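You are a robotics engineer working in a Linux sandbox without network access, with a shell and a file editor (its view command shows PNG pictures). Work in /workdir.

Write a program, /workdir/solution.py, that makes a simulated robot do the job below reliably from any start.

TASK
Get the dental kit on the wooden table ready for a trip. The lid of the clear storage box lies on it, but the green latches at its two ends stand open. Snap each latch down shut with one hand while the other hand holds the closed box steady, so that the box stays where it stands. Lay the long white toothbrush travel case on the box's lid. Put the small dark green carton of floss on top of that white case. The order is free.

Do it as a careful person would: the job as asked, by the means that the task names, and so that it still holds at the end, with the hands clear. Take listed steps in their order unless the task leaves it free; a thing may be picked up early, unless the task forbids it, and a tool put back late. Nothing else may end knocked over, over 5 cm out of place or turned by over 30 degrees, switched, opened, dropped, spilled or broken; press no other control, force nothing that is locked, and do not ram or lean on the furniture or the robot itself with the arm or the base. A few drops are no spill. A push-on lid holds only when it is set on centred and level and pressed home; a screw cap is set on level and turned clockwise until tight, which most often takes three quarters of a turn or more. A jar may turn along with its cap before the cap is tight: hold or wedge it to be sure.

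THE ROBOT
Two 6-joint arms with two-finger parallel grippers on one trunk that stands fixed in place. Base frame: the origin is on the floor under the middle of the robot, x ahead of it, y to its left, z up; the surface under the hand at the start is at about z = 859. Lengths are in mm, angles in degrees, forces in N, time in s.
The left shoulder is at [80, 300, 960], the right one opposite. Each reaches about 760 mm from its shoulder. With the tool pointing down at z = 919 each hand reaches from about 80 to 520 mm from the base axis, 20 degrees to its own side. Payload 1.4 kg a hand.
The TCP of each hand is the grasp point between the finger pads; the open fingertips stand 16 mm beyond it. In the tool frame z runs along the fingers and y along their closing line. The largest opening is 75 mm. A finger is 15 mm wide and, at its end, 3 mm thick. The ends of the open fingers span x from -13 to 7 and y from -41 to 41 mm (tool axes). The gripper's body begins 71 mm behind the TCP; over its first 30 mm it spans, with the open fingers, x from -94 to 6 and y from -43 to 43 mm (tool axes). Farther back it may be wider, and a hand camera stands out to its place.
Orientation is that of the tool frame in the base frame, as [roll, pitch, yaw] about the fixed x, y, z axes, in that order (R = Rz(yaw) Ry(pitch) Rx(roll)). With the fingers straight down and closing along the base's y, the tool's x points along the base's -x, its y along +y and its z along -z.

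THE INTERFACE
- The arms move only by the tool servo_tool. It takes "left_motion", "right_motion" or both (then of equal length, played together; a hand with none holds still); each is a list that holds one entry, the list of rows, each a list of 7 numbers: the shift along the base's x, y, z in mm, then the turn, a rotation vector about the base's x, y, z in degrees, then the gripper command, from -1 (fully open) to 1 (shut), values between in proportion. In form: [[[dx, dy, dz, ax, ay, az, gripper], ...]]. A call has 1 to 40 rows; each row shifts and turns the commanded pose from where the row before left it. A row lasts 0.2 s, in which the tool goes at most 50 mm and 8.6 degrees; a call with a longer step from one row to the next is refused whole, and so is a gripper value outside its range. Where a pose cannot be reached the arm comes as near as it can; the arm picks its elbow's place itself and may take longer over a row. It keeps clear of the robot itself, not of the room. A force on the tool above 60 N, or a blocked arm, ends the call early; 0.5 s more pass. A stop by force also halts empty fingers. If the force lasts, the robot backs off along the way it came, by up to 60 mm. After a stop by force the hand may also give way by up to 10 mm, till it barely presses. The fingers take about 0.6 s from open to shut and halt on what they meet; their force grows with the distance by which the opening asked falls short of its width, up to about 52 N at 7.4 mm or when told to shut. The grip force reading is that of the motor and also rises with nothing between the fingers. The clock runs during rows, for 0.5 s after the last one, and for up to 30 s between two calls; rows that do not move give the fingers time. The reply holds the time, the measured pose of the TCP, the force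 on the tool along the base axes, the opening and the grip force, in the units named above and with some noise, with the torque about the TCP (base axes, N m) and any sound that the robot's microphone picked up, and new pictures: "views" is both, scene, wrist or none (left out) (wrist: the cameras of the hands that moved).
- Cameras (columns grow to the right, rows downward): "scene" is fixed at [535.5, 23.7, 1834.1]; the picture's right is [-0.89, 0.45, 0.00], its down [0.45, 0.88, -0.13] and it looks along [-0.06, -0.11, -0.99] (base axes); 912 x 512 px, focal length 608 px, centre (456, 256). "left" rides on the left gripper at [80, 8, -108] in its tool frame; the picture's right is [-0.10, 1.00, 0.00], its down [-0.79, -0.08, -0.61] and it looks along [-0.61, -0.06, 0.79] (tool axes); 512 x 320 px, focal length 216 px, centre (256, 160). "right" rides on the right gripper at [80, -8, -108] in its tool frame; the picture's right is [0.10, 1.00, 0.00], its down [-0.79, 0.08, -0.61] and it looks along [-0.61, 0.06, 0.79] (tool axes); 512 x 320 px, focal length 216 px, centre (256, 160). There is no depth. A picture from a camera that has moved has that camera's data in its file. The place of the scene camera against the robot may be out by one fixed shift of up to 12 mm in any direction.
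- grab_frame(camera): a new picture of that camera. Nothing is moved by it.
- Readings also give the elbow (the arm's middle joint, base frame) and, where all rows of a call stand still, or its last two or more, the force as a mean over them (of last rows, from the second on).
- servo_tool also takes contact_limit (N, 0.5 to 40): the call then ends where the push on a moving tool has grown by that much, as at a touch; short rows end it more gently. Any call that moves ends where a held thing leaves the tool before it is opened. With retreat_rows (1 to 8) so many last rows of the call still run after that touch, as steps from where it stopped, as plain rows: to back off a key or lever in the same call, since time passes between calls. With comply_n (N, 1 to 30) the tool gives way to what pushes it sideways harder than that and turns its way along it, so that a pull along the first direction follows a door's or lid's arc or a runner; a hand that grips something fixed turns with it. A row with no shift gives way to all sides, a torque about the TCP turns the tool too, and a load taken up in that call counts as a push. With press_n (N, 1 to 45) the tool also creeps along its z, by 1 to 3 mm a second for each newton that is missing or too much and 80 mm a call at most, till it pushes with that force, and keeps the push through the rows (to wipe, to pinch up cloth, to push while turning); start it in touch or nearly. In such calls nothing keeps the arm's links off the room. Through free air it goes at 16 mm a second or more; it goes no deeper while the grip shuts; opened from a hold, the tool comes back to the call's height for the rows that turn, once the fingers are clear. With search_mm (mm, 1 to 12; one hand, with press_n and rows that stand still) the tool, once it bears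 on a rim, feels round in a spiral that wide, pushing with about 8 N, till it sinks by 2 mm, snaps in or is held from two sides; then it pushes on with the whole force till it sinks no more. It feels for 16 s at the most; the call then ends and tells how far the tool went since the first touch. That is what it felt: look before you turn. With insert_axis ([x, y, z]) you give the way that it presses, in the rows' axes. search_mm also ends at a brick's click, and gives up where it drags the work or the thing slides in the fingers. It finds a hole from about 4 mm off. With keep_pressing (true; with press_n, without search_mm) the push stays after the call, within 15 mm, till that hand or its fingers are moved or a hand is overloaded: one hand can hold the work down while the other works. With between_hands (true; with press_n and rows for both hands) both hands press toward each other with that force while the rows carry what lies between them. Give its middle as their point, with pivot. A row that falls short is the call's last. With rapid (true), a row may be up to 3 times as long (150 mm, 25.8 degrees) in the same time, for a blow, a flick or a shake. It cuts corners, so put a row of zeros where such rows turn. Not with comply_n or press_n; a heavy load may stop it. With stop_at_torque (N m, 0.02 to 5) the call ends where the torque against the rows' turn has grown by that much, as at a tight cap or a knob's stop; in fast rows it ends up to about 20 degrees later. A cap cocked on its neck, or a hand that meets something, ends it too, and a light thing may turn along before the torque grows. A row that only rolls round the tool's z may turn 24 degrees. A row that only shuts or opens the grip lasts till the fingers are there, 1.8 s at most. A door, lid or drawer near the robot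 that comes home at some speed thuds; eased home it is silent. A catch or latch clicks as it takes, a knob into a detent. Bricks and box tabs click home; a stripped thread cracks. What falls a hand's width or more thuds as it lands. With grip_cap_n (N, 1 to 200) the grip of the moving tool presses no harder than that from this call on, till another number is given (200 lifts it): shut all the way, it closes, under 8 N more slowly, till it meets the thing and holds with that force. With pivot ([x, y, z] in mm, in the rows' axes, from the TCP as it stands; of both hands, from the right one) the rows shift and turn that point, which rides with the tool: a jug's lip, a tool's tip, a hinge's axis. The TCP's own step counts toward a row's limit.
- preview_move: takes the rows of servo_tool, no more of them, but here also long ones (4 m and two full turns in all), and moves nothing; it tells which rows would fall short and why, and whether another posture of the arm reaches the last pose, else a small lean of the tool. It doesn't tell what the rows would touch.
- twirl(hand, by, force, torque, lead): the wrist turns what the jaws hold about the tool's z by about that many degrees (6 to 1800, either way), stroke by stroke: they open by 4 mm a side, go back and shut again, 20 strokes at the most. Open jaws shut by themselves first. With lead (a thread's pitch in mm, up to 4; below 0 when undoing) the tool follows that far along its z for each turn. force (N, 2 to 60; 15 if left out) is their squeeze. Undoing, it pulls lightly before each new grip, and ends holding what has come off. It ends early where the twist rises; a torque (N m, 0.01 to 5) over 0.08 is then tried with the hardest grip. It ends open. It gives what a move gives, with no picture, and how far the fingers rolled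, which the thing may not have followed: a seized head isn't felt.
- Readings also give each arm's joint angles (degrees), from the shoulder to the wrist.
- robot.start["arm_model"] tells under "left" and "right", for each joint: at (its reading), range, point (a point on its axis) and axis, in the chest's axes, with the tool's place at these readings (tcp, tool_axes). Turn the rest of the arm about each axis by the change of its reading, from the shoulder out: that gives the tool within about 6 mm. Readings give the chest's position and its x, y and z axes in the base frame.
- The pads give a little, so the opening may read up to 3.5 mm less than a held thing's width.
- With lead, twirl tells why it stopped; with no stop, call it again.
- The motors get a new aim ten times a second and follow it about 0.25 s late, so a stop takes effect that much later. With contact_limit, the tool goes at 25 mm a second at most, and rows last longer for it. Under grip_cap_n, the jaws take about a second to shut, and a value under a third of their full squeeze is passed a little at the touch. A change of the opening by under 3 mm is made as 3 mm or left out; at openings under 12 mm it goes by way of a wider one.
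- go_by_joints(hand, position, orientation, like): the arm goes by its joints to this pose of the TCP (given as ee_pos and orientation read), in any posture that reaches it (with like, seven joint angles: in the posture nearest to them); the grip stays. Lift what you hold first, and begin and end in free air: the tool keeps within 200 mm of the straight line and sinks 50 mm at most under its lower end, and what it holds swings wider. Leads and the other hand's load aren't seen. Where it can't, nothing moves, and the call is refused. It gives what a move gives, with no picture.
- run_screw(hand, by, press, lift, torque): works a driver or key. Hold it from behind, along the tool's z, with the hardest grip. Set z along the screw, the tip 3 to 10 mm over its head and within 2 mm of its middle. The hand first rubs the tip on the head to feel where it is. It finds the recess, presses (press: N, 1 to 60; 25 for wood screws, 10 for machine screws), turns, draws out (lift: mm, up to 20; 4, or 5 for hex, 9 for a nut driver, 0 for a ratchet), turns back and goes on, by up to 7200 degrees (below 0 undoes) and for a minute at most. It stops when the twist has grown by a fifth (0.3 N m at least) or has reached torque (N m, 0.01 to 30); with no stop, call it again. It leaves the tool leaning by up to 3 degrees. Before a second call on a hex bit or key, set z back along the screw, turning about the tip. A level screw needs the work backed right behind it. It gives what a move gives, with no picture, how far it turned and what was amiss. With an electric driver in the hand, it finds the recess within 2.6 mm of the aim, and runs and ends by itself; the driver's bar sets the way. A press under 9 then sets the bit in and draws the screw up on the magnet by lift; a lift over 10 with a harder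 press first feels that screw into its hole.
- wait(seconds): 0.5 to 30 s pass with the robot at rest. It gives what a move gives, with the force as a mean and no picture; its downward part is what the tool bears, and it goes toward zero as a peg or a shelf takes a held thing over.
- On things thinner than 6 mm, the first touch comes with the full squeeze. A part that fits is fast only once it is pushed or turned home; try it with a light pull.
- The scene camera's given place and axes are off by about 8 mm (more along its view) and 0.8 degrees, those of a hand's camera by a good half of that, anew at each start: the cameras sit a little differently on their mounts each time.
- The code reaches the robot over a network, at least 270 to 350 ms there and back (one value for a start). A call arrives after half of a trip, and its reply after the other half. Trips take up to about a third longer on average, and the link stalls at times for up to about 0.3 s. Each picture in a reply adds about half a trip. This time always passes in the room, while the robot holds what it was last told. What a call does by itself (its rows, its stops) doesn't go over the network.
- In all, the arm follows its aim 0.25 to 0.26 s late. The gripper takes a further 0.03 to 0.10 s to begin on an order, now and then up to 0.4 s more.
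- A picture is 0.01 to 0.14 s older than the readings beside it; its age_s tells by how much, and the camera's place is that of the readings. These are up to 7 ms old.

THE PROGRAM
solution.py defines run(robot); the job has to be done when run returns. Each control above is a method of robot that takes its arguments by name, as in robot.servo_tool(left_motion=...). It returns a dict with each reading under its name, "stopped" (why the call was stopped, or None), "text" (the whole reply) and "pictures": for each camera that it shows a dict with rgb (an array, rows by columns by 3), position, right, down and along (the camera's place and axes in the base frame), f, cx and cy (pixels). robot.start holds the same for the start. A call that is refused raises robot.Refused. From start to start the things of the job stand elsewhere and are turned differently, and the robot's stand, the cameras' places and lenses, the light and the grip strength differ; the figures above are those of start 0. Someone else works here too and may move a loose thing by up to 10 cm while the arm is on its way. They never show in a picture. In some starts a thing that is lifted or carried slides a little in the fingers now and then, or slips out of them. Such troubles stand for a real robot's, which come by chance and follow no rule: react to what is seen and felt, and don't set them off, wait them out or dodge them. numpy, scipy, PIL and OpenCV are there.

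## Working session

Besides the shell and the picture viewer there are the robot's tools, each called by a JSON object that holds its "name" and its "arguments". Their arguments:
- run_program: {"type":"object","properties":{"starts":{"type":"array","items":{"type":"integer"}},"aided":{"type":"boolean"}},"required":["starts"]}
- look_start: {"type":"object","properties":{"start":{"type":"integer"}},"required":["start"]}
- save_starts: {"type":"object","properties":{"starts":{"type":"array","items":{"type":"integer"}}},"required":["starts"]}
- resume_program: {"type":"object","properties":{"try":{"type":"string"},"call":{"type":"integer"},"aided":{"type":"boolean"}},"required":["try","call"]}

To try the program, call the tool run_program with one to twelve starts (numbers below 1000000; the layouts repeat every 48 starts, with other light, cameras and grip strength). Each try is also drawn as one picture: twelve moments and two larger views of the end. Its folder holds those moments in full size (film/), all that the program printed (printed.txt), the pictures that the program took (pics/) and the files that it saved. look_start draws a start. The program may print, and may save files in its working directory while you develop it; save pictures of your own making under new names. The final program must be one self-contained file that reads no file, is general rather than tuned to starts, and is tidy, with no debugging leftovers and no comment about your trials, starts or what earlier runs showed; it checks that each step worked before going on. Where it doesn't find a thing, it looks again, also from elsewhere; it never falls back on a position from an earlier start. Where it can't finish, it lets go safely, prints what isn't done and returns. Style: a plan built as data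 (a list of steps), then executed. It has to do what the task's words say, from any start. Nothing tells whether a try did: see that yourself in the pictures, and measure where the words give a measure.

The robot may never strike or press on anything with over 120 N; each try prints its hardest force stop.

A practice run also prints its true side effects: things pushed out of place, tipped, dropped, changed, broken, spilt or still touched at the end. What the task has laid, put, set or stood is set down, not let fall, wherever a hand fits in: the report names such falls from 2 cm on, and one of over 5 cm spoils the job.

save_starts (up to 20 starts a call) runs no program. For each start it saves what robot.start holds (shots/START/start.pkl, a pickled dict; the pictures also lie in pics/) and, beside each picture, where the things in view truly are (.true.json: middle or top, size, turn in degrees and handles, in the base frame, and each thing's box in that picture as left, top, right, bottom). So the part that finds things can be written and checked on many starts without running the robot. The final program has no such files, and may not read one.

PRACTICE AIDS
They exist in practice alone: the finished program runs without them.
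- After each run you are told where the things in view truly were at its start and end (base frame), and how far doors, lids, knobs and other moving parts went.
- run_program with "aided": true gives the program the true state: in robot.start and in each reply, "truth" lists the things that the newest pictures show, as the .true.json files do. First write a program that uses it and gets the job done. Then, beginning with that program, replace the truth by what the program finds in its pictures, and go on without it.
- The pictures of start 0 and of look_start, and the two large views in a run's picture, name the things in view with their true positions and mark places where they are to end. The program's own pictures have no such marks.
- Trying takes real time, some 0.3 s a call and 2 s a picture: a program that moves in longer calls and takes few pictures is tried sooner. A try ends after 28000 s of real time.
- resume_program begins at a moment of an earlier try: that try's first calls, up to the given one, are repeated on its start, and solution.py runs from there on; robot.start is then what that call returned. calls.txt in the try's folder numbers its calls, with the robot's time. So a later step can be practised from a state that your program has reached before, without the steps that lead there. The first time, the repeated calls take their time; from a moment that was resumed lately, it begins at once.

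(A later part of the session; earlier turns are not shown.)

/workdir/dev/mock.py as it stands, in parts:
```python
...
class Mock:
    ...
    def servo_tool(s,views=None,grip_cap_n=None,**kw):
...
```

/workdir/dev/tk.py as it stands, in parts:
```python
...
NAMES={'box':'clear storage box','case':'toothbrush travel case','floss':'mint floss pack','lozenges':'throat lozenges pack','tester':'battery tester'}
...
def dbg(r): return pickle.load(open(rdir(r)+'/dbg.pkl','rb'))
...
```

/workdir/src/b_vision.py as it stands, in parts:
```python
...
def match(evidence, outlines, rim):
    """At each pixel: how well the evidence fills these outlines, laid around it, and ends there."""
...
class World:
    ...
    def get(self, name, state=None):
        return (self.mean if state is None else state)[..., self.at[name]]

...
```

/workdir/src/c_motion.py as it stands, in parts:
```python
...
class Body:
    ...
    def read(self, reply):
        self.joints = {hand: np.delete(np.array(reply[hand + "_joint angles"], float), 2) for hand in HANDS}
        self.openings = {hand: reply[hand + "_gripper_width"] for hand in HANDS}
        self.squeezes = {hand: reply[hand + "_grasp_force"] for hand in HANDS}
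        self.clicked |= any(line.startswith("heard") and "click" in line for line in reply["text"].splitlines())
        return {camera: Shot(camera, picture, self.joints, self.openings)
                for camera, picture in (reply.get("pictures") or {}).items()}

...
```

```bash
cd /workdir/dev && cat > pin.py <<'E'
import glob,re,os
out=[]
for f in sorted(glob.glob('/workdir/runs/*/log.txt')):
    L=open(f).read()
    if "put ('floss'" not in L: continue
    L=L[L.index("put ('floss'"):]
    seq=[]; 
    for l in L.split('\n'):
        m=re.match(r'   fingers ([\d.]+) ([\d.]+) ([\d.]+)',l)
        if m and float(m[3])>0.45: seq.append('%s/%s/%s'%m.groups())
        m=re.match(r'   width ([\d.]+) ([\d.]+)',l)
        if m: seq.append(m[2])
        if 'crack' in l: seq.append('CRACK')
    out.append((f.split('/')[3].replace('_start',':'),seq))
n=0
for r,s in out:
    if 'CRACK' in s: print(r,*s[:s.index('CRACK')+3])
print()
for r,s in out:
    if r>='076': print(r,*s[:7])
E
python3 pin.py | cut -c1-110
```

```text
022:73 CRACK
040:120 CRACK 0/26.0/4.2
040:80 CRACK 0/38.0/5.8
056:126 28.4/28.7/1.9 CRACK 23.1/23.4/3.0 22.4/23.4/4.7
063:160 CRACK 0.2 0.1
088:1027 28.4/28.5/1.8 CRACK 0.1 0.0

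079:240 29.0/29.1/2.7 2.7 2.8 3.0 2.6 2.7
079:241 28.8/29.0/3.7 3.7 3.0 2.9 2.4 3.2
079:242 29.7/29.6/1.7 28.9/29.2/3.6 3.6 4.6 4.6 4.9 4.6
079:243 27.9/28.3/3.4 3.4 3.0 2.2 2.6 3.0
079:244 27.9/28.1/2.6 2.6 2.9 2.9 2.3 2.4
079:245 28.5/28.1/9.5 9.5 9.8 9.6 9.7 9.8
079:246 27.9/27.8/1.9 27.1/27.8/4.1 4.1 4.0 3.5 4.5 4.2
079:247 28.6/28.5/1.5 27.8/28.5/4.4 4.4 4.8 4.8 4.7 4.4
079:248 27.9/27.9/0.9 27.3/27.5/3.9 3.9 3.4 3.8 4.0 2.9
079:249 0/48.0/6.8 6.8 6.3 5.9 6.2 5.7
079:250 29.1/29.0/0.7 28.2/28.6/3.8 3.8 3.8 3.3 3.8 3.7
079:251 43.1/43.1/1.4 42.5/42.8/4.1 4.1 4.1 4.1 4.1 4.1
080:252 28.8/28.8/0.6 28.1/28.6/3.3 3.3 4.0 29.0/28.8/0.5 28.1/28.3/3.8 3.8
080:253 45.4/45.4/1.9 44.8/45.1/4.1 4.1 4.3 3.2 2.8 3.2
080:254 28.7/29.0/3.4 3.4 3.7 3.7 3.5 3.6
080:255 29.0/28.9/0.8 28.2/28.6/3.9 3.9 3.8 3.8 4.0 4.0
080:256 42.1/42.3/2.9 2.9 1.5 2.3 2.9 1.8
080:257 28.8/29.0/2.8 2.8 3.1 0/46.1/3.7 3.7 3.5 3.5
080:258 29.0/28.6/1.1 28.1/28.6/3.9 3.9 4.2 3.7 4.4 3.9
080:259 28.2/28.4/3.3 3.3 2.6 0.0 19.1/19.8/4.0 4.0 4.0
080:260 43.1/42.9/0.7 42.2/42.5/3.6 3.6 3.7 3.7 3.7 3.0
080:261 28.9/28.9/0.8 28.2/28.6/3.8 3.8 3.5 4.0 3.4 3.4
080:262 28.9/28.7/0.7 27.9/28.1/2.4 2.4 3.0 2.9 3.3 3.0
080:263 27.9/28.3/3.3 3.3 28.8/28.6/0.5 27.9/28.1/3.2 3.2 3.0 3.1
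081:264 44.0/44.1/2.0 2.0 1.8 1.2 1.5 1.9
081:265 45.9/46.0/0.6 45.1/45.6/4.0 4.0 4.0 3.7 3.5 4.2
081:266 44.0/44.2/3.1 3.1 2.5 2.8 2.5 2.9
081:267 29.1/29.4/2.6 2.6 2.6 2.5 2.8 2.7
081:268 27.9/28.3/4.6 4.6 3.4 4.8 4.3 3.6
081:269 29.0/28.8/0.8 27.9/28.4/3.6 3.6 3.9 3.8 3.3 3.2
081:270 28.8/28.6/0.9 27.9/28.4/3.6 3.6 3.3 3.4 4.0 4.2
081:271 44.8/44.5/0.9 43.7/44.1/3.5 3.5 3.7 3.2 3.3 3.3
081:272 28.9/28.8/1.2 28.1/28.6/4.8 4.8 4.5 5.0 5.3 4.8
081:273 28.0/28.3/3.0 3.0 3.0 2.6 3.5 3.4
081:274 28.6/28.8/2.7 2.7 2.8 2.1 2.8 2.6
081:275 28.8/29.2/3.2 3.2 3.2 3.3 3.3 2.7
083:280 29.7/29.6/1.7 29.0/29.6/4.4 4.4 4.7 5.2 4.8 4.4
084:1008 29.8/29.6/0.6 28.9/29.4/4.0 4.0 3.9 3.7 3.7 3.3
084:1009 29.0/28.9/2.0 2.0 1.9 2.2 2.1 1.5
084:1010 29.2/29.4/2.8 2.8 3.4 3.2 2.7 2.9
084:1011 28.1/28.1/2.0 2.0 2.4 2.3 2.2 2.1
084:1012 27.9/28.4/3.5 3.5 3.3 18.9/19.1/1.9 18.5/18.9/4.4 4.4 5.0
084:1013 28.6/28.7/1.7 28.1/28.6/5.1 5.1 4.4 4.4 5.3 4.2
084:1014 27.9/27.9/1.8 27.3/27.6/4.1 4.1 3.6 3.4 3.6 3.5
084:1015 28.6/28.5/0.6 27.8/28.1/4.6 4.6 4.0 3.7 3.7 4.1
084:1016 27.8/27.8/0.6 27.1/27.4/3.4 3.4 3.8 3.8 3.4 3.0
084:146 29.7/29.7/1.3 29.1/29.4/4.0 4.0 3.1 3.3 4.0 3.4
084:174 28.1/28.4/4.1 4.1 3.2 3.5 3.4 3.5
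084:194 29.5/29.6/1.1 28.8/29.3/4.4 4.4 3.3 4.0 3.6 3.6
085:1017 0/48.1/4.8 4.8 5.5 45.2/45.3/1.6 44.7/45.3/3.9 3.9 3.7
085:1018 29.2/29.1/1.1 28.3/28.8/2.8 2.8 3.8 28.9/28.8/1.2 28.3/28.5/3.9 3.9
085:1019 43.3/43.2/0.8 42.5/42.9/3.7 3.7 3.9 28.0/28.1/0.7 27.4/27.8/4.4 4.4
085:1020
085:1021 45.3/45.2/1.6 44.6/45.1/4.2 4.2 4.6 45.3/45.2/1.5 44.6/45.1/4.4 4.4
085:1022 29.3/29.3/1.0 28.6/29.1/4.1 4.1 28.6/29.1/4.2 4.2 3.9 0/29.4/6.4
086:1018 29.2/29.1/0.6 28.3/28.8/3.2 3.2 3.2 28.9/28.8/1.0 28.3/28.5/3.4 3.4
086:1021 45.3/45.2/1.2 44.6/45.1/3.8 3.8 4.4 0/30.6/6.7 6.7 6.4
086:1023 28.3/28.8/3.3 3.3 3.5 18.8/19.0/1.6 18.3/18.8/4.9 4.9 4.3
086:1024 42.2/42.3/2.0 2.0 1.5 19.2/19.3/1.3 18.5/18.9/3.8 3.8 3.5
086:1025 29.4/29.1/1.2 28.5/29.1/3.9 3.9 4.2 29.4/29.1/0.7 28.5/29.1/4.2 4.2
087:1017 0/48.1/5.6 5.6 6.4 19.2/19.6/3.6 3.6 3.6 3.3
087:1019 42.2/42.6/3.8 3.8 3.3 19.0/19.4/3.9 3.9 3.3 4.3
087:1023 28.3/28.5/3.1 3.1 3.4 18.8/19.0/1.6 18.3/18.8/4.4 4.4 4.5
087:1024 42.2/42.3/1.7 41.5/41.9/3.4 3.4 3.2 0/43.2/6.3 6.3 6.5
088:1026 28.9/28.7/1.0 28.1/28.4/3.6 3.6 3.9 3.8 3.6 3.8
088:1027 28.4/28.5/1.8 CRACK 0.1 0.0 0.1 0.1 0.1
088:1028 42.9/42.8/1.6 42.1/42.4/3.2 3.2 3.8 3.5 4.1 3.4
088:1029 28.9/28.8/2.4 2.4 2.2 2.4 2.0 2.5
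088:1030 28.1/28.2/3.2 3.2 3.0 2.9 3.1 3.2
088:1031 28.3/28.3/1.4 27.6/27.9/2.9 2.9 3.3 3.0 3.6 3.4
088:1032 43.9/44.3/4.6 4.6 4.0 3.7 4.1 3.7
088:1033 46.0/45.9/0.5 45.0/45.2/2.2 2.2 2.1 2.1 1.7 2.1
088:1034 44.3/44.4/2.4 2.4 2.3 2.5 1.9 1.9
088:1035 28.9/29.1/3.1 3.1 3.0 2.6 3.1 2.7
088:1036 28.1/28.5/2.8 2.8 3.0 2.3 2.4 2.4
088:1037 29.0/28.9/1.5 28.2/28.5/4.1 4.1 4.3 4.8 4.8 4.5
```

```bash
cd /workdir/dev && cat > cr.py <<'E'
from tk import *
for r in ('056:126','063:160','088:1027','079:245'):
    D,MV,st=dbg(r)
    ks=[i for i,(n,kw,rep) in enumerate(MV) if 'crack' in rep['text']] or [i for i,(n,kw,rep) in enumerate(MV) if rep['left_grasp_force']==9.5]
    k=ks[0]; print(r, [d['truth'][NAMES['floss']]['size'] for d in D[-1:]])
    for n,kw,rep in MV[k-5:k+3]:
        m=kw.get('left_motion') or kw.get('right_motion')
        print('  ',n,rep['t'],m and round((1-m[0][-1][-1])*37.5,2),m and len(m[0]),rep['left_gripper_width'],rep['left_grasp_force'],rep['left_ee_pos'],rep['left_force'],rep['stopped'], 'CRACK' if 'crack' in rep['text'] else '')
E
python3 cr.py | cut -c1-170; ls ../runs/088_start1027; grep -n -i "grip\|crack\|broke" ../runs/088_start1027/*.txt | grep -v log.txt | head -5 | cut -c1-300
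```

```text
056:126 [[44.0, 29.0, 19.0]]
   91 232.7 36.09 4 36.4 0.0 [501.9, 266.1, 881.8] [-1.9, 0.2, 0.0] None 
   92 234.5 30.53 4 30.4 0.1 [501.9, 265.6, 881.8] [-1.4, 0.0, -0.1] None 
   93 236.3 34.59 4 34.3 0.0 [502.0, 265.2, 881.7] [-2.0, 0.1, 0.5] None 
   94 238.1 28.43 4 28.7 1.9 [502.0, 265.6, 881.7] [-1.4, 0.1, 0.0] None 
   95 239.9 33.09 4 32.5 0.1 [502.0, 265.3, 881.7] [-1.7, 0.4, -0.5] None 
   96 241.4 27.63 4 28.0 0.1 [502.0, 265.5, 881.8] [-0.4, 0.6, 0.5] stopped in row 4 (left hand): the held thing left the tool; the commanded pose is now the measured one
   97 242.4 None None 28.0 0.0 [502.3, 265.9, 881.7] [4.2, 0.4, 1.0] None 
   98 244.2 27.63 5 28.0 0.1 [502.2, 265.8, 881.5] [2.7, 0.0, 0.4] None 
063:160 [[43.0, 28.0, 19.0]]
   90 235.1 62.25 7 62.1 0.1 [544.4, 318.2, 906.6] [-3.6, 0.3, 0.8] None 
   91 236.2 62.25 1 62.1 0.0 [544.3, 318.2, 906.5] [-3.5, -0.3, 0.1] None 
   92 238.4 62.25 5 62.1 0.0 [562.5, 306.3, 879.6] [-5.4, -0.7, 0.1] None 
   93 239.7 62.25 2 62.1 0.0 [565.3, 305.4, 880.6] [-9.3, -1.1, -1.1] None 
   94 240.7 62.25 1 62.1 0.0 [565.3, 305.1, 880.8] [-5.7, -0.9, -0.9] None 
   95 243.0 40.2 4 40.5 0.0 [566.1, 305.9, 882.0] [0.7, -0.5, -0.1] stopped in row 2 (left hand): the held thing left the tool; the commanded pose is now the measured one
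   96 244.0 None None 40.5 0.1 [566.1, 305.9, 881.9] [0.2, 0.1, 0.5] None 
   97 245.8 40.2 5 40.5 0.2 [566.1, 305.9, 881.9] [-1.2, -1.4, 0.0] None 
088:1027 [[44.0, 28.0, 20.0]]
   109 312.2 37.27 4 36.9 0.0 [548.3, 238.3, 884.3] [-4.5, -0.8, -0.4] None 
   110 313.8 29.2 4 28.9 0.1 [548.3, 237.8, 884.3] [-4.1, -0.4, 0.2] None 
   111 315.4 35.9 4 36.1 0.0 [548.2, 238.1, 884.2] [-4.4, 0.0, -0.6] None 
   112 317.2 28.4 4 28.5 1.8 [548.6, 238.1, 884.3] [-4.4, -1.4, 0.7] None 
   113 319.9 35.5 4 35.3 0.1 [548.6, 238.8, 884.4] [1.0, 0.4, 0.0] None 
   114 321.1 27.6 4 27.7 0.1 [548.8, 239.1, 884.6] [-1.6, 0.4, 0.5] stopped in row 4 (left hand): the held thing left the tool; the commanded pose is now the measured one
   115 322.1 None None 27.7 0.1 [548.7, 238.9, 884.6] [0.3, 0.5, 0.2] None 
   116 323.8 34.7 4 35.0 0.1 [548.7, 238.9, 884.7] [0.0, -0.2, 0.2] None 
079:245 [[44.0, 29.0, 19.0]]
   89 235.6 48.03 7 48.2 0.0 [414.0, 209.7, 890.6] [-0.7, 1.5, 1.6] None 
   90 236.7 48.03 1 48.2 0.2 [414.0, 209.7, 890.6] [-0.6, 1.8, 2.8] None 
   91 239.2 37.36 4 37.2 0.1 [413.8, 209.8, 890.4] [-1.0, 0.0, 1.0] None 
   92 241.1 29.5 4 29.3 0.4 [413.5, 209.2, 889.2] [-2.0, 0.3, 1.2] None 
   93 242.9 36.3 4 36.2 0.1 [413.1, 209.0, 889.0] [-2.1, -0.6, 1.8] None 
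   94 244.9 28.5 4 28.1 9.5 [413.9, 209.1, 889.3] [-0.8, 1.1, 1.1] None 
   95 246.2 28.5 2 28.1 10.2 [412.5, 209.2, 900.0] [3.7, 0.5, -1.9] None 
   96 248.6 28.5 4 28.1 9.8 [398.1, 210.8, 929.3] [-4.5, -2.3, -1.6] None 
calls.txt
dbg.pkl
film
film.png
log.txt
pics
printed.txt
solution.py
```

```bash
cd /workdir && sed -n 106,116p runs/088_start1027/calls.txt | cut -c1-120; cat > solution.py <<'E'
def run(robot):
    o=[]
    for cap in (1,1.5,2,2.5,3,3.5,4,4.5,5,5.5,6,7,8,9,10,11,12,14,16,20):
        r=robot.servo_tool(left_motion=[[[0]*6+[1]]*4],grip_cap_n=cap)
        o.append('%s:%s/%s'%(cap,r['left_gripper_width'],r['left_grasp_force']))
        if 'crack' in r['text']: o.append('CRACK'); break
    print(*o)
E
```

```text
106 307.6 s servo_tool
107 308.8 s servo_tool
108 309.8 s servo_tool
109 312.2 s servo_tool
110 313.8 s servo_tool
111 315.4 s servo_tool
112 317.2 s servo_tool
113 319.9 s servo_tool
114 321.1 s servo_tool
115 322.1 s go_by_joints
116 323.8 s servo_tool
```

{"name": "resume_program", "arguments": {"try": "088_start1027", "call": 110}}

```text
start 1027: the program ran to its end; ended at 346 s after 20 calls; force stops 0; side effects: green pack is still touched; picture: runs/089_start1027/film.png
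truly, at the start (base frame, mm): clear storage box middle [574.0, 49.0, 896.0], turned -174.0 degrees; clear box front latch middle [564.0, 190.0, 943.0], turned to 90.0 degrees (shut 0.0, open 90.0); clear box back latch middle [594.0, -92.0, 943.0], turned to 90.0 degrees (shut 0.0, open 90.0); toothbrush travel case middle [640.0, -201.0, 877.0], turned -78.0 degrees; clear box lid middle [574.0, 49.0, 937.0], turned -174.0 degrees; mint floss pack middle [486.0, 248.0, 871.0], turned 122.0 degrees; whitening strips box middle [552.0, 117.0, 880.0], turned -174.0 degrees; guest towel middle [649.0, -486.0, 861.0], its own corners [[396.0, -322.0, 862.0], [382.0, -613.0, 864.0], [884.0, -640.0, 862.0], [897.0, -349.0, 862.0]], 100% lying open; throat lozenges pack middle [704.0, 252.0, 883.0], turned 178.0 degrees; toothbrush middle [605.0, 40.0, 903.0], turned -174.0 degrees; floss picks box middle [578.0, 9.0, 880.0], turned -174.0 degrees; cotton scarf middle [676.0, 563.0, 861.0], its own corners [[428.0, 824.0, 862.0], [422.0, 327.0, 863.0], [921.0, 307.0, 862.0], [927.0, 804.0, 862.0]], 100% lying open; battery tester button middle [789.0, -202.0, 881.0], slid to -0.0 (shut 0.0, open 2.0); battery tester middle [806.0, -190.0, 872.0], turned -100.0 degrees; rechargeable battery middle [789.0, 118.0, 872.0], turned -96.0 degrees; rechargeable battery middle [788.0, 87.0, 872.0], turned -92.0 degrees
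truly, at the end (base frame, mm): clear storage box middle [573.0, 48.0, 896.0], turned -174.0 degrees; clear box front latch middle [565.0, 181.0, 924.0], turned to -0.0 degrees (shut 0.0, open 90.0); clear box back latch middle [592.0, -83.0, 924.0], turned to -0.0 degrees (shut 0.0, open 90.0); toothbrush travel case middle [563.0, 49.0, 958.0], turned -20.0 degrees; clear box lid middle [573.0, 48.0, 937.0], turned -174.0 degrees; mint floss pack middle [553.0, 233.0, 871.0], turned 122.0 degrees; whitening strips box middle [551.0, 116.0, 880.0], turned -174.0 degrees; throat lozenges pack middle [704.0, 252.0, 883.0], turned 178.0 degrees; toothbrush middle [604.0, 40.0, 903.0], turned -174.0 degrees; floss picks box middle [577.0, 9.0, 880.0], turned -174.0 degrees; rechargeable battery middle [789.0, 118.0, 872.0], turned -96.0 degrees; rechargeable battery middle [788.0, 87.0, 872.0], turned -92.0 degrees; rechargeable battery middle [787.0, 56.0, 872.0], turned -88.0 degrees; battery dish middle [787.0, 40.0, 870.0], turned -92.0 degrees; rechargeable battery middle [787.0, 25.0, 872.0], turned -96.0 degrees; rechargeable battery middle [786.0, -6.0, 872.0], turned -92.0 degrees
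truly, parts that move: clear box front latch turns from 0 (shut) to 90 (open) degrees: 90 at the start, -0 to 90 on the way, -0 at the end; clear box back latch turns from 0 (shut) to 90 (open) degrees: 90 at the start, -0 to 90 on the way, -0 at the end; battery tester button slides from 0 (shut) to 2 (open) mm: -0 at the start, -0 to -0 on the way, -0 at the end
1:28.1/4.8 1.5:28.1/4.9 2:28.1/5.0 2.5:28.1/4.8 3:28.1/4.9 3.5:28.1/5.5 4:28.1/5.0 4.5:28.1/4.9 5:28.1/4.6 5.5:28.1/5.4 6:28.1/4.2 7:28.1/5.0 8:28.1/3.8 9:27.7/8.9 10:27.7/9.5 11:27.7/9.0 12:27.7/9.4 14:27.0/13.8 16:27.0/13.4 20:25.1/16.8
```

```bash
cd /workdir && cat > solution.py <<'E'
def run(robot):
    o=[]
    def g(w,n=4,**k):
        r=robot.servo_tool(left_motion=[[[0]*6+[1-w/37.5]]*n],**k)
        return r['left_gripper_width'],r['left_grasp_force'],'crack' in r['text']
    for i in range(60):
        aim=27.6 if i<30 else 27.0 if i<45 else 26.3
        w,f,c=g(35.5)
        w2,f,c=g(aim)
        o.append('%s>%s/%s'%(w,w2,f))
        if c: o.append('CRACK %d'%i); break
    print(*o)
E
```

```text
(no output)
```

{"name": "resume_program", "arguments": {"try": "088_start1027", "call": 110}}

```text
start 1027: the program ran to its end; ended at 317 s after 2 calls; force stops 0; side effects: green pack broken; picture: runs/090_start1027/film.png
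truly, at the start (base frame, mm): clear storage box middle [574.0, 49.0, 896.0], turned -174.0 degrees; clear box front latch middle [564.0, 190.0, 943.0], turned to 90.0 degrees (shut 0.0, open 90.0); clear box back latch middle [594.0, -92.0, 943.0], turned to 90.0 degrees (shut 0.0, open 90.0); toothbrush travel case middle [640.0, -201.0, 877.0], turned -78.0 degrees; clear box lid middle [574.0, 49.0, 937.0], turned -174.0 degrees; mint floss pack middle [486.0, 248.0, 871.0], turned 122.0 degrees; whitening strips box middle [552.0, 117.0, 880.0], turned -174.0 degrees; guest towel middle [649.0, -486.0, 861.0], its own corners [[396.0, -322.0, 862.0], [382.0, -613.0, 864.0], [884.0, -640.0, 862.0], [897.0, -349.0, 862.0]], 100% lying open; throat lozenges pack middle [704.0, 252.0, 883.0], turned 178.0 degrees; toothbrush middle [605.0, 40.0, 903.0], turned -174.0 degrees; floss picks box middle [578.0, 9.0, 880.0], turned -174.0 degrees; cotton scarf middle [676.0, 563.0, 861.0], its own corners [[428.0, 824.0, 862.0], [422.0, 327.0, 863.0], [921.0, 307.0, 862.0], [927.0, 804.0, 862.0]], 100% lying open; battery tester button middle [789.0, -202.0, 881.0], slid to -0.0 (shut 0.0, open 2.0); battery tester middle [806.0, -190.0, 872.0], turned -100.0 degrees; rechargeable battery middle [789.0, 118.0, 872.0], turned -96.0 degrees; rechargeable battery middle [788.0, 87.0, 872.0], turned -92.0 degrees
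truly, at the end (base frame, mm): clear storage box middle [573.0, 48.0, 896.0], turned -174.0 degrees; clear box front latch middle [565.0, 181.0, 924.0], turned to -0.0 degrees (shut 0.0, open 90.0); clear box back latch middle [592.0, -83.0, 924.0], turned to -0.0 degrees (shut 0.0, open 90.0); toothbrush travel case middle [563.0, 49.0, 958.0], turned -20.0 degrees; clear box lid middle [573.0, 48.0, 937.0], turned -174.0 degrees; mint floss pack middle [555.0, 230.0, 871.0], turned 121.0 degrees; whitening strips box middle [551.0, 116.0, 880.0], turned -174.0 degrees; throat lozenges pack middle [704.0, 252.0, 883.0], turned 178.0 degrees; toothbrush middle [604.0, 40.0, 903.0], turned -174.0 degrees; floss picks box middle [577.0, 9.0, 880.0], turned -174.0 degrees; rechargeable battery middle [789.0, 118.0, 872.0], turned -96.0 degrees; rechargeable battery middle [788.0, 87.0, 872.0], turned -92.0 degrees; rechargeable battery middle [787.0, 56.0, 872.0], turned -88.0 degrees; battery dish middle [787.0, 40.0, 870.0], turned -92.0 degrees; rechargeable battery middle [787.0, 25.0, 872.0], turned -96.0 degrees; rechargeable battery middle [786.0, -6.0, 872.0], turned -92.0 degrees
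truly, parts that move: clear box front latch turns from 0 (shut) to 90 (open) degrees: 90 at the start, -0 to 90 on the way, -0 at the end; clear box back latch turns from 0 (shut) to 90 (open) degrees: 90 at the start, -0 to 90 on the way, -0 at the end; battery tester button slides from 0 (shut) to 2 (open) mm: -0 at the start, -0 to -0 on the way, -0 at the end
35.0>27.7/0.1 CRACK 0
```

```bash
cd /workdir && cat > solution.py <<'E'
def run(robot):
    class Cr(Exception): pass
    def g(w,n=4,**k):
        r=robot.servo_tool(left_motion=[[[0]*6+[1-w/37.5]]*n],**k)
        if w<33: print('%s/%s'%(r['left_gripper_width'],r['left_grasp_force']),end=' ')
        if 'crack' in r['text']: raise Cr
    try:
        for cap in (1,3):
          for near in (28.6,29.3,30.5):
            print('\nnear',near,'cap',cap,end=': ')
            for i in range(3): g(36,grip_cap_n=200); g(near); g(0,grip_cap_n=cap)
        for cap in (1,4):
          print('\nposcap',cap,end=': ')
          for aim in (28.4,27.6,27,26.3,25): g(35.5,grip_cap_n=200); g(aim,grip_cap_n=cap)
        for cap in (1,2,4):
          print('\ncap',cap,end=': ')
          for i in range(5): g(44+i,grip_cap_n=200); g(0,grip_cap_n=cap)
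        print('\npos',end=': ')
        for aim in (28.6,28.4,28.2,28,27.8,27.6,27.4,27.2): g(35.5,grip_cap_n=200); g(aim)
    except Cr: print('CRACK')
E
```

```text
(no output)
```

{"name": "resume_program", "arguments": {"try": "088_start1027", "call": 110}}

```text
start 1027: the program ran to its end; ended at 408 s after 51 calls; force stops 0; side effects: green pack broken; green pack is still touched; picture: runs/091_start1027/film.png
truly, at the start (base frame, mm): clear storage box middle [574.0, 49.0, 896.0], turned -174.0 degrees; clear box front latch middle [564.0, 190.0, 943.0], turned to 90.0 degrees (shut 0.0, open 90.0); clear box back latch middle [594.0, -92.0, 943.0], turned to 90.0 degrees (shut 0.0, open 90.0); toothbrush travel case middle [640.0, -201.0, 877.0], turned -78.0 degrees; clear box lid middle [574.0, 49.0, 937.0], turned -174.0 degrees; mint floss pack middle [486.0, 248.0, 871.0], turned 122.0 degrees; whitening strips box middle [552.0, 117.0, 880.0], turned -174.0 degrees; guest towel middle [649.0, -486.0, 861.0], its own corners [[396.0, -322.0, 862.0], [382.0, -613.0, 864.0], [884.0, -640.0, 862.0], [897.0, -349.0, 862.0]], 100% lying open; throat lozenges pack middle [704.0, 252.0, 883.0], turned 178.0 degrees; toothbrush middle [605.0, 40.0, 903.0], turned -174.0 degrees; floss picks box middle [578.0, 9.0, 880.0], turned -174.0 degrees; cotton scarf middle [676.0, 563.0, 861.0], its own corners [[428.0, 824.0, 862.0], [422.0, 327.0, 863.0], [921.0, 307.0, 862.0], [927.0, 804.0, 862.0]], 100% lying open; battery tester button middle [789.0, -202.0, 881.0], slid to -0.0 (shut 0.0, open 2.0); battery tester middle [806.0, -190.0, 872.0], turned -100.0 degrees; rechargeable battery middle [789.0, 118.0, 872.0], turned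 -96.0 degrees; rechargeable battery middle [788.0, 87.0, 872.0], turned -92.0 degrees
truly, at the end (base frame, mm): clear storage box middle [573.0, 48.0, 896.0], turned -174.0 degrees; clear box front latch middle [565.0, 181.0, 924.0], turned to -0.0 degrees (shut 0.0, open 90.0); clear box back latch middle [592.0, -83.0, 924.0], turned to -0.0 degrees (shut 0.0, open 90.0); toothbrush travel case middle [563.0, 49.0, 958.0], turned -20.0 degrees; clear box lid middle [573.0, 48.0, 937.0], turned -174.0 degrees; mint floss pack middle [554.0, 233.0, 871.0], turned 121.0 degrees; whitening strips box middle [551.0, 116.0, 880.0], turned -174.0 degrees; throat lozenges pack middle [704.0, 252.0, 883.0], turned 178.0 degrees; toothbrush middle [604.0, 40.0, 903.0], turned -174.0 degrees; floss picks box middle [577.0, 9.0, 880.0], turned -174.0 degrees; rechargeable battery middle [789.0, 118.0, 872.0], turned -96.0 degrees; rechargeable battery middle [788.0, 87.0, 872.0], turned -92.0 degrees; rechargeable battery middle [787.0, 56.0, 872.0], turned -88.0 degrees; battery dish middle [787.0, 40.0, 870.0], turned -92.0 degrees; rechargeable battery middle [787.0, 25.0, 872.0], turned -96.0 degrees; rechargeable battery middle [786.0, -6.0, 872.0], turned -92.0 degrees
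truly, parts that move: clear box front latch turns from 0 (shut) to 90 (open) degrees: 90 at the start, -0 to 90 on the way, -0 at the end; clear box back latch turns from 0 (shut) to 90 (open) degrees: 90 at the start, -0 to 90 on the way, -0 at the end; battery tester button slides from 0 (shut) to 2 (open) mm: -0 at the start, -0 to -0 on the way, -0 at the end

near 28.6 cap 1: 28.9/0.0 27.7/5.1 28.9/0.1 27.0/3.7 28.1/0.1 27.0/5.0 
near 29.3 cap 1: 29.3/0.1 27.0/4.4 28.9/0.1 26.2/3.9 29.3/0.0 26.2/4.8 
near 30.5 cap 1: 30.4/0.1 25.8/4.8 30.8/0.1 25.8/5.0 30.8/0.0 25.5/5.0 
near 28.6 cap 3: 28.5/0.1 25.5/5.2 28.5/0.0 25.5/5.1 28.5/0.1 25.8/1.0 
near 29.3 cap 3: 29.6/0.0 25.1/5.6 29.3/0.0 25.5/1.9 29.6/0.0 25.1/5.8 
near 30.5 cap 3: 31.2/0.0 25.5/2.2 30.4/0.0 25.1/5.9 CRACK
```

```bash
cd /workdir/runs && for d in 02[2-9]_* 03* 04* 05[0-9]_* 06[0-5]_*; do if [ $(wc -l < $d/solution.py) -lt 120 ] && grep -q "crack\|grip_cap" $d/solution.py; then echo "== $d"; cat $d/solution.py | cut -c1-170 | head -24; cut -c1-600 $d/printed.txt | head -14; fi; done | head -150
```

```text
== 030_start73
def run(robot):
    for cap in (3,5,7,9,11,13,15,17,19,22,25,30,35):
        r=robot.servo_tool(left_motion=[[[0,0,0,0,0,0,1]]*4],grip_cap_n=cap)
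        print(cap,r['left_gripper_width'],r['left_grasp_force'],round(r['t'],1),[l for l in r['text'].splitlines() if l.startswith('heard')])
        if 'crack' in r['text']: break
3 44.0 4.7 266.3 []
5 44.0 5.3 267.9 []
7 44.0 4.8 269.6 []
9 38.6 6.9 271.7 ['heard: crack']
== 031_start73
def run(robot):
    for cap in (7,12,16,20,25,30,40,200):
        r=robot.servo_tool(right_motion=[[[0,0,0,0,0,0,1]]*4],grip_cap_n=cap)
        print(cap,r['right_gripper_width'],r['right_grasp_force'],round(r['t'],1),[l for l in r['text'].splitlines() if l.startswith('heard')])
        if 'crack' in r['text']: break
7 51.1 6.4 211.7 []
12 51.0 10.0 213.3 []
16 50.8 15.2 215.0 []
20 50.7 21.0 216.6 []
25 50.7 21.4 218.2 []
30 50.5 31.6 219.9 []
40 50.5 32.1 221.5 []
200 50.5 52.7 223.1 []
== 035_start105
CALLS=[(29, {'left_motion': [[[0.39632167905301685, -1.7712769072761034, -0.2664652910392533, -0.36032313549787687, 0.10330220291297719, 0.046306447428614776, 1.0], [0.41
def run(robot):
    for n,kw in CALLS:
        r=robot.servo_tool(**kw); t=r['truth']
        if isinstance(t,dict): t=t.get('things',t)
        print(n,*[(x['name'][:8],x['centre'],x['yaw'],x['tilt']) for x in t if x['name'] in ['toothbrush', 'clear storage box']],r['stopped'] or '')
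29 ('clear st', [516.0, 36.0, 892.0], -123.0, 0) ('toothbru', [542.0, 55.0, 899.0], -123.0, 0) 
30 ('clear st', [516.0, 36.0, 892.0], -123.0, 0) ('toothbru', [542.0, 55.0, 899.0], -123.0, 0) 
31 ('clear st', [516.0, 36.0, 892.0], -123.0, 0) ('toothbru', [542.0, 54.0, 899.0], -123.0, 0) 
32 ('clear st', [516.0, 36.0, 892.0], -123.0, 0) ('toothbru', [542.0, 54.0, 899.0], -123.0, 0) 
33 ('clear st', [516.0, 36.0, 892.0], -123.0, 0) ('toothbru', [542.0, 54.0, 899.0], -123.0, 0) 
34 ('clear st', [516.0, 36.0, 892.0], -123.0, 0) ('toothbru', [542.0, 54.0, 899.0], -123.0, 0) 
35 ('clear st', [530.0, 28.0, 892.0], -124.0, 0) ('toothbru', [550.0, 46.0, 899.0], -125.0, 0) 
36 ('clear st', [530.0, 28.0, 892.0], -124.0, 0) ('toothbru', [550.0, 46.0, 899.0], -125.0, 0) 
== 047_start120
import numpy as np
def run(robot):
    s=[1]
    def raw(w,n=1,move=True,**k):
        s[0]*=-1
        return robot.servo_tool(left_motion=[[[0,0,0.3*s[0]*move,0,0,0,1-w/37.5]]*n],**k)
    f=lambda r:'%.1f/%.0f'%(r['left_gripper_width'],r['left_grasp_force'])
    for name,step,k in (('plain5.5',5.5,{}),('cap200 5.5',5.5,dict(grip_cap_n=200)),('plain3.2',3.2,{}),('plain2',2,{}),('plain1',1,{}),('plain20',20,{})):
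        out=[]
        for i in range(40 if step>3 else 10):
            raw(60,1,False,**k); a=raw(30+step,2,False,**k); r=raw(30,**k); r2=raw(30,2,False)
            out.append('%.1f>%s>%.1f'%(a['left_gripper_width'],f(r),r2['left_gripper_width']))
        print(name,' '.join(out))
plain5.5 35.1>30.0/0>30.0 35.1>30.0/0>30.0 35.1>30.0/0>30.0 35.1>30.0/0>30.0 35.1>30.0/0>30.0 35.1>30.0/0>30.0 35.1>30.0/0>30.0 35.1>30.0/0>30.0 35.1>30.0/0>30.0 35.1>30.0/0>30.0 35.1>30.0/0>30.0 35.1>30.0/0>30.0 35.1>30.0/0>30.0 35.1>30.0/0>30.0 35.1>30.0/0>30.0 35.1>30.0/0>30.0 35.1>30.0/0>30.0 35.1>30.0/0>30.0 35.1>30.0/0>30.0 35.1>30.0/0>30.0 35.1>30.0/0>30.0 35.1>30.0/0>30.0 35.1>30.0/0>30.0 35.1>30.0/0>30.0 35.1>30.0/0>30.0 35.1>30.0/0>30.0 35.1>30.0/0>30.0 35.1>30.0/0>30.0 35.1>30.0/0>30.0 35.1>30.0/0>30.0 35.1>30.0/0>30.0 35.1>30.0/0>30.0 35.1>30.0/0>30.0 35.1>30.0/0>30.0 35.1>30.0/0>3
cap200 5.5 35.1>30.0/0>30.0 35.1>30.0/0>30.0 35.1>30.0/0>30.0 35.1>30.0/0>30.0 35.1>30.0/0>30.0 35.1>30.0/0>30.0 35.1>30.0/0>30.0 35.1>30.0/0>30.0 35.1>30.0/0>30.0 35.1>30.0/0>30.0 35.1>30.0/0>30.0 35.1>30.0/0>30.0 35.1>30.0/0>30.0 35.1>30.0/0>30.0 35.1>30.0/0>30.0 35.1>30.0/0>30.0 35.1>30.0/0>30.0 35.1>30.0/0>30.0 35.1>30.0/0>30.0 35.1>30.0/0>30.0 35.1>30.0/0>30.0 35.1>30.0/0>30.0 35.1>30.0/0>30.0 35.1>30.0/0>30.0 35.1>30.0/0>30.0 35.1>30.0/0>30.0 35.1>30.0/0>30.0 35.1>30.0/0>30.0 35.1>30.0/0>30.0 35.1>30.0/0>30.0 35.1>30.0/0>30.0 35.1>30.0/0>30.0 35.1>30.0/0>30.0 35.1>30.0/0>30.0 35.1>30.0/0
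plain3.2 33.0>30.0/0>30.0 33.0>30.0/0>30.0 33.0>30.0/0>30.0 33.0>30.0/0>30.0 33.0>30.0/0>30.0 33.0>30.0/0>30.0 33.0>30.0/0>30.0 33.0>30.0/0>30.0 33.0>30.0/0>30.0 33.0>30.0/0>30.0 33.0>30.0/0>30.0 33.0>30.0/0>30.0 33.0>30.0/0>30.0 33.0>30.0/0>30.0 33.0>30.0/0>30.0 33.0>30.0/0>30.0 33.0>30.0/0>30.0 33.0>30.0/0>30.0 33.0>30.0/0>30.0 33.0>30.0/0>30.0 33.0>30.0/0>30.0 33.0>30.0/0>30.0 33.0>30.0/0>30.0 33.0>30.0/0>30.0 33.0>30.0/0>30.0 33.0>30.0/0>30.0 33.0>30.0/0>30.0 33.0>30.0/0>30.0 33.0>30.0/0>30.0 33.0>30.0/0>30.0 33.0>30.0/0>30.0 33.0>30.0/0>30.0 33.0>30.0/0>30.0 33.0>30.0/0>30.0 33.0>30.0/0>3
plain2 31.9>29.0/0>29.0 31.9>29.0/0>29.0 31.9>29.0/0>29.0 31.9>29.0/0>29.0 31.9>29.0/0>29.0 31.9>29.0/0>29.0 31.9>29.0/0>29.0 31.9>29.0/0>29.0 31.9>29.0/0>29.0 31.9>29.0/0>29.0
plain1 31.1>31.1/0>31.1 31.1>31.1/0>31.1 31.1>31.1/0>31.1 31.1>31.1/0>31.1 31.1>31.1/0>31.1 31.1>31.1/0>31.1 31.1>31.1/0>31.1 31.1>31.1/0>31.1 31.1>31.1/0>31.1 31.1>31.1/0>31.1
plain20 50.0>30.0/0>30.0 50.0>30.0/0>30.0 50.0>30.0/0>30.0 50.0>30.0/0>30.0 50.0>30.0/0>30.0 50.0>30.0/0>30.0 50.0>30.0/0>30.0 50.0>30.0/0>30.0 50.0>30.0/0>30.0 50.0>30.0/0>30.0 50.0>30.0/0>30.0 50.0>30.0/0>30.0 50.0>30.0/0>30.0 50.0>30.0/0>30.0 50.0>30.0/0>30.0 50.0>30.0/0>30.0 50.0>30.0/0>30.0 50.0>30.0/0>30.0 50.0>30.0/0>30.0 50.0>30.0/0>30.0 50.0>30.0/0>30.0 50.0>30.0/0>30.0 50.0>30.0/0>30.0 50.0>30.0/0>30.0 50.0>30.0/0>30.0 50.0>30.0/0>30.0 50.0>30.0/0>30.0 50.0>30.0/0>30.0 50.0>30.0/0>30.0 50.0>30.0/0>30.0 50.0>30.0/0>30.0 50.0>30.0/0>30.0 50.0>30.0/0>30.0 50.0>30.0/0>30.0 50.0>30.0/0>30
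== 048_start120
import numpy as np
def run(robot):
    def raw(w,n=4,**k): return robot.servo_tool(left_motion=[[[0,0,0,0,0,0,1-w/37.5]]*n],**k)
    raw(50,grip_cap_n=200); raw(36)
    for ask,step,n in ((28.5,3.1,50),(28.0,3.1,30),(28.5,5.5,30),(28,5.5,30)):
        print('\n',ask,step)
        for i in range(n):
            raw(ask+step); r=raw(ask)
            print('%.1f/%.0f%s'%(r['left_gripper_width'],r['left_grasp_force'],'S' if r['stopped'] else ''),end=' ')
            if 'crack' in r['text']: print('CRACK'); return

 28.5 3.1
29.4/6 29.4/6 29.4/6 29.4/6 29.4/6 29.4/6 29.4/6 29.4/6 29.4/6 29.4/6 29.4/6 29.6/5 29.6/6 29.6/6 29.6/6 29.6/6 29.6/6 29.6/7 29.8/6 29.8/6 29.8/7 29.8/6 29.8/6 29.8/6 29.8/5 29.8/6 29.8/6 29.8/6 29.8/6 29.8/6 29.8/6 29.8/6 29.8/6 29.8/6 29.8/6 29.8/6 29.8/6 29.8/6 29.8/6 29.8/6 29.8/6 29.8/6 29.8/6 29.8/6 29.8/6 29.8/6 29.8/6 29.8/6 29.8/6 29.8/6 
 28.0 3.1
27.9/2S 28.1/1 28.1/1 28.3/0 28.3/0 28.3/0 28.3/0 28.6/0 26.7/13 27.9/2 28.1/1 28.1/1 28.3/0 28.3/0 28.3/0 28.3/0 28.3/0 28.3/0 28.3/0 28.3/0 28.3/0 28.3/0 28.3/0 28.3/0 28.6/0 28.6/0 28.6/0 28.6/0 28.6/0 28.6/0 
 28.5 5.5
28.6/0 28.6/0 28.6/0 28.6/0 28.6/0 28.6/0 28.6/0 28.6/0 28.6/0 28.6/0 28.6/0 28.6/0 28.6/0 28.6/0 28.6/0 28.6/0 28.6/0 28.6/0 28.6/0 28.6/0 28.6/0 28.6/0 28.6/0 28.6/0 28.6/0 28.6/0 28.6/0 28.6/0 28.6/0 28.6/0 
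 28 5.5
28.6/0 28.6/0 28.6/0 28.6/0 28.6/0 28.6/0 28.6/0 28.6/0 28.6/0 28.6/0 28.6/0 28.6/0 28.6/0 28.6/0 28.6/0 28.6/0 28.6/0 28.6/0 28.6/0 28.6/0 28.6/0 28.6/0 28.6/0 28.6/0 28.6/0 28.6/0 28.6/0 28.6/0 28.6/0 28.6/0 
== 049_start120
import numpy as np
def run(robot):
    s=[1]
    def raw(w,n=4,move=0,**k):
        s[0]*=-1
        return robot.servo_tool(right_motion=[[[0,0,move*s[0],0,0,0,1-w/37.5]]*n],**k)
    f=lambda r:'%.1f/%.0f%s'%(r['right_gripper_width'],r['right_grasp_force'],'S' if r['stopped'] else '')
    r=raw(0,grip_cap_n=5); W=r['right_gripper_width']+0.4; print(W)
    raw(60,grip_cap_n=200)
    for n,step in ((1,6),(2,6),(4,6),(1,3.3),(4,3.3)):
        print('\nrows',n,'step',step)
        for d in np.arange(0.5,4.6,0.25):
            raw(66,1); raw(W-d+step,1); r=raw(W-d,n); r2=raw(W-d,3,0.1)
            print('%.2f:%s,%.0f'%(d,f(r),r2['right_grasp_force']),end=' ')
51.6

rows 1 step 6
0.50:51.7/1,2 0.75:51.2/4,4 1.00:51.0/6,6 1.25:51.0/6,6 1.50:51.0/6,6 1.75:51.0/5,7 2.00:50.8/10,10 2.25:50.8/12,12 2.50:50.8/12,12 2.75:50.8/12,12 3.00:50.8/12,12 3.25:50.6/17,17 3.50:50.6/18,18 3.75:50.6/18,18 4.00:50.6/24,24 4.25:50.6/24,24 4.50:50.6/24,24 
rows 2 step 6
0.50:51.2/3,4 0.75:50.6/14,14 1.00:51.2/2,3 1.25:51.0/5,5 1.50:51.0/5,5 1.75:51.0/6,5 2.00:50.8/7,8 2.25:50.6/11,11 2.50:50.6/11,12 2.75:50.6/12,12 3.00:50.6/13,12 3.25:50.6/12,12 3.50:50.6/18,17 3.75:50.6/18,18 4.00:50.6/18,18 4.25:50.4/23,24 4.50:50.4/24,24 
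rows 4 step 6
0.50:51.4/0,0 0.75:51.0/3,3 1.00:50.6/15,15 1.25:50.4/58S,58 1.50:50.4/58,59 1.75:50.6/6,8 2.00:50.8/6,6 2.25:50.6/12,12 2.50:50.6/12,12 2.75:50.6/12,12 3.00:50.6/12,12 3.25:50.6/12,12 3.50:50.4/17,17 3.75:50.4/18,18 4.00:50.4/18,18 4.25:50.4/18,18 4.50:50.4/25,24 
rows 1 step 3.3
0.50:51.2/0,0 0.75:51.2/0,0 1.00:50.8/3,3 1.25:50.6/4,4 1.50:50.2/60S,60 1.75:50.2/60,60 2.00:50.4/7,7 2.25:50.4/6,7 2.50:50.4/6,6 2.75:50.4/12,11 3.00:50.2/12,12 3.25:50.4/12,12 3.50:50.2/18,18 3.75:50.2/18,18 4.00:50.2/18,18 4.25:50.2/20,21 4.50:50.2/21,21 
rows 4 step 3.3
0.50:51.2/0,0 0.75:51.2/0,0 1.00:50.6/2,3 1.25:50.2/14,14 1.50:50.6/3,2 1.75:50.4/5,5 2.00:50.4/6,6 2.25:50.4/6,6 2.50:50.4/7,7 2.75:50.2/11,11 3.00:50.2/12,12 3.25:50.2/12,12 3.50:50.2/18,18 3.75:50.2/18,18 4.00:50.2/18,18 4.25:50.2/21,21 4.50:50.2/22,21 
== 050_start120
import numpy as np
def run(robot):
    def raw(w,n=4,**k): return robot.servo_tool(left_motion=[[[0,0,0,0,0,0,1-w/37.5]]*n],**k)
    o=robot.start['left_gripper_width']
    for cap,rows,n in ((8,4,40),(8,1,30),(7,1,30),(4,1,30)):
        print('\n',cap,rows)
        for i in range(n):
            t=raw(o+3-(i*0.7)%6,1,grip_cap_n=cap)['t']; r=raw(0,rows,grip_cap_n=cap)
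            print('%.1f/%.0f/%.1f%s'%(r['left_gripper_width'],r['left_grasp_force'],r['t']-t,'S' if r['stopped'] else ''),end=' ')
            if 'crack' in r['text']: print('CRACK'); return

 8 4
29.0/9/3.4 29.0/10/3.4 28.3/11/3.5 27.9/12/3.7 27.9/10/3.5 28.1/7/3.4 27.9/10/3.2 27.7/12/3.2 27.9/8/3.2 28.1/6/3.5 27.9/9/3.4 27.9/10/3.6 27.7/12/3.4 27.9/8/3.3 27.9/11/3.3 27.7/10/3.2 25.2/6/3.6 CRACK
== 051_start120
import numpy as np, pickle
def run(robot):
    s=[1]; rng=np.random.default_rng(1); L=[]
    def raw(w,n=1,move=0,**k):
        if move: s[0]*=-1
        r=robot.servo_tool(right_motion=[[[0,0,move*s[0],0,0,0,1-w/37.5]]*n],**k)
        return w,r['right_gripper_width'],r['right_grasp_force'],r['t'],r['stopped']
    W=raw(0,4,grip_cap_n=20)[1]+0.6
    raw(70,grip_cap_n=200)
    for i in range(330):
        kind=i%3; d=rng.uniform(0,4)
        a=raw(W+rng.uniform(12,22)); b=raw(W-d,(1,1,4)[kind],(0.3,0,0)[kind]); c=raw(W-d,3,0.1)
        L.append((kind,a,b,c))
        if 8<c[2]<25: W=0.7*W+0.3*(c[1]+0.5)
    pickle.dump(L,open('g.pkl','wb'))
== 052_start120
import numpy as np, pickle
def run(robot):
    s=[1]; rng=np.random.default_rng(1); L=[]
    def raw(w,n=1,move=0,**k):
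        if move: s[0]*=-1
        r=robot.servo_tool(right_motion=[[[0,0,move*s[0]/n,0,0,0,1-w/37.5]]*n],**k)
        return w,r['right_gripper_width'],r['right_grasp_force'],r['t'],r['stopped']
    W=raw(0,4,grip_cap_n=20)[1]+0.6
    for i in range(260):
        n=1+i%4; cap=(4,1)[i//4%2]
        a=raw(W+rng.uniform(3,23),grip_cap_n=200); b=raw(0,n,0.6,grip_cap_n=cap); c=raw(0,1,0.6); d=raw(0,1)
        L.append((n,cap,a,b,c,d))
    pickle.dump(L,open('g.pkl','wb'))
```

```bash
cd /workdir/dev && cat > cr2.py <<'E'
from tk import *
for r in ('022:73','040:120','040:80'):
    try: D,MV,st=dbg(r)
    except Exception as e: print(r,e); continue
    k=[i for i,(n,kw,rep) in enumerate(MV) if 'crack' in rep['text']][0]; print(r, [d['truth'][NAMES['floss']]['size'] for d in D[-1:]])
    for n,kw,rep in MV[k-1:k+2]:
        m=kw.get('left_motion') or kw.get('right_motion')
        print('  ',n,rep['t'],kw.get('grip_cap_n'),m and round((1-m[0][-1][-1])*37.5,2),m and len(m[0]),rep['left_gripper_width'],rep['left_grasp_force'],rep['left_ee_pos'],rep['stopped'], 'CRACK' if 'crack' in rep['text'] else '')
E
python3 cr2.py | cut -c1-150; python3 pin.py >/dev/null; grep -l crack ../runs/*/printed.txt ../runs/*/log.txt; grep -il crack ../runs/*/solution.py | head -20
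```

```text
022:73 [[46.0, 30.0, 19.0]]
   100 262.7 None 70.97 1 70.8 0.1 [471.7, 147.3, 869.1] None 
   101 266.7 9 0.0 4 40.0 7.2 [473.3, 146.8, 870.1] None CRACK
   102 268.3 None 0.0 4 40.0 6.4 [457.4, 153.1, 906.7] None 
040:120 [[45.0, 29.0, 19.0]]
   98 254.2 None 54.49 1 54.2 0.1 [466.4, 133.4, 874.4] None 
   99 259.0 4 0.0 4 26.0 4.2 [468.1, 132.4, 877.3] None CRACK
   100 260.6 None 0.0 4 26.0 4.2 [455.2, 128.9, 915.5] None 
040:80 [[44.0, 29.0, 20.0]]
   87 214.9 None 69.91 1 70.0 0.0 [505.0, 298.5, 888.7] None 
   88 219.1 4 0.0 4 38.0 5.8 [504.4, 299.1, 886.1] None CRACK
   89 220.7 None 0.0 4 38.5 6.1 [499.8, 289.7, 922.8] None 
../runs/030_start73/printed.txt
../runs/041_start80/printed.txt
../runs/043_start80/printed.txt
../runs/022_start73/log.txt
../runs/040_start120/log.txt
../runs/040_start80/log.txt
../runs/056_start126/log.txt
../runs/063_start160/log.txt
../runs/088_start1027/log.txt
../runs/030_start73/solution.py
../runs/031_start73/solution.py
../runs/041_start80/solution.py
../runs/042_start80/solution.py
../runs/043_start80/solution.py
../runs/044_start80/solution.py
../runs/045_start120/solution.py
../runs/046_start120/solution.py
../runs/048_start120/solution.py
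../runs/050_start120/solution.py
../runs/053_start120/solution.py
../runs/054_start120/solution.py
../runs/060_start146/solution.py
../runs/061_start146/solution.py
../runs/064_start160/solution.py
../runs/065_start160/solution.py
../runs/066_start160/solution.py
../runs/067_start160/solution.py
../runs/068_start146/solution.py
../runs/089_start1027/solution.py
```

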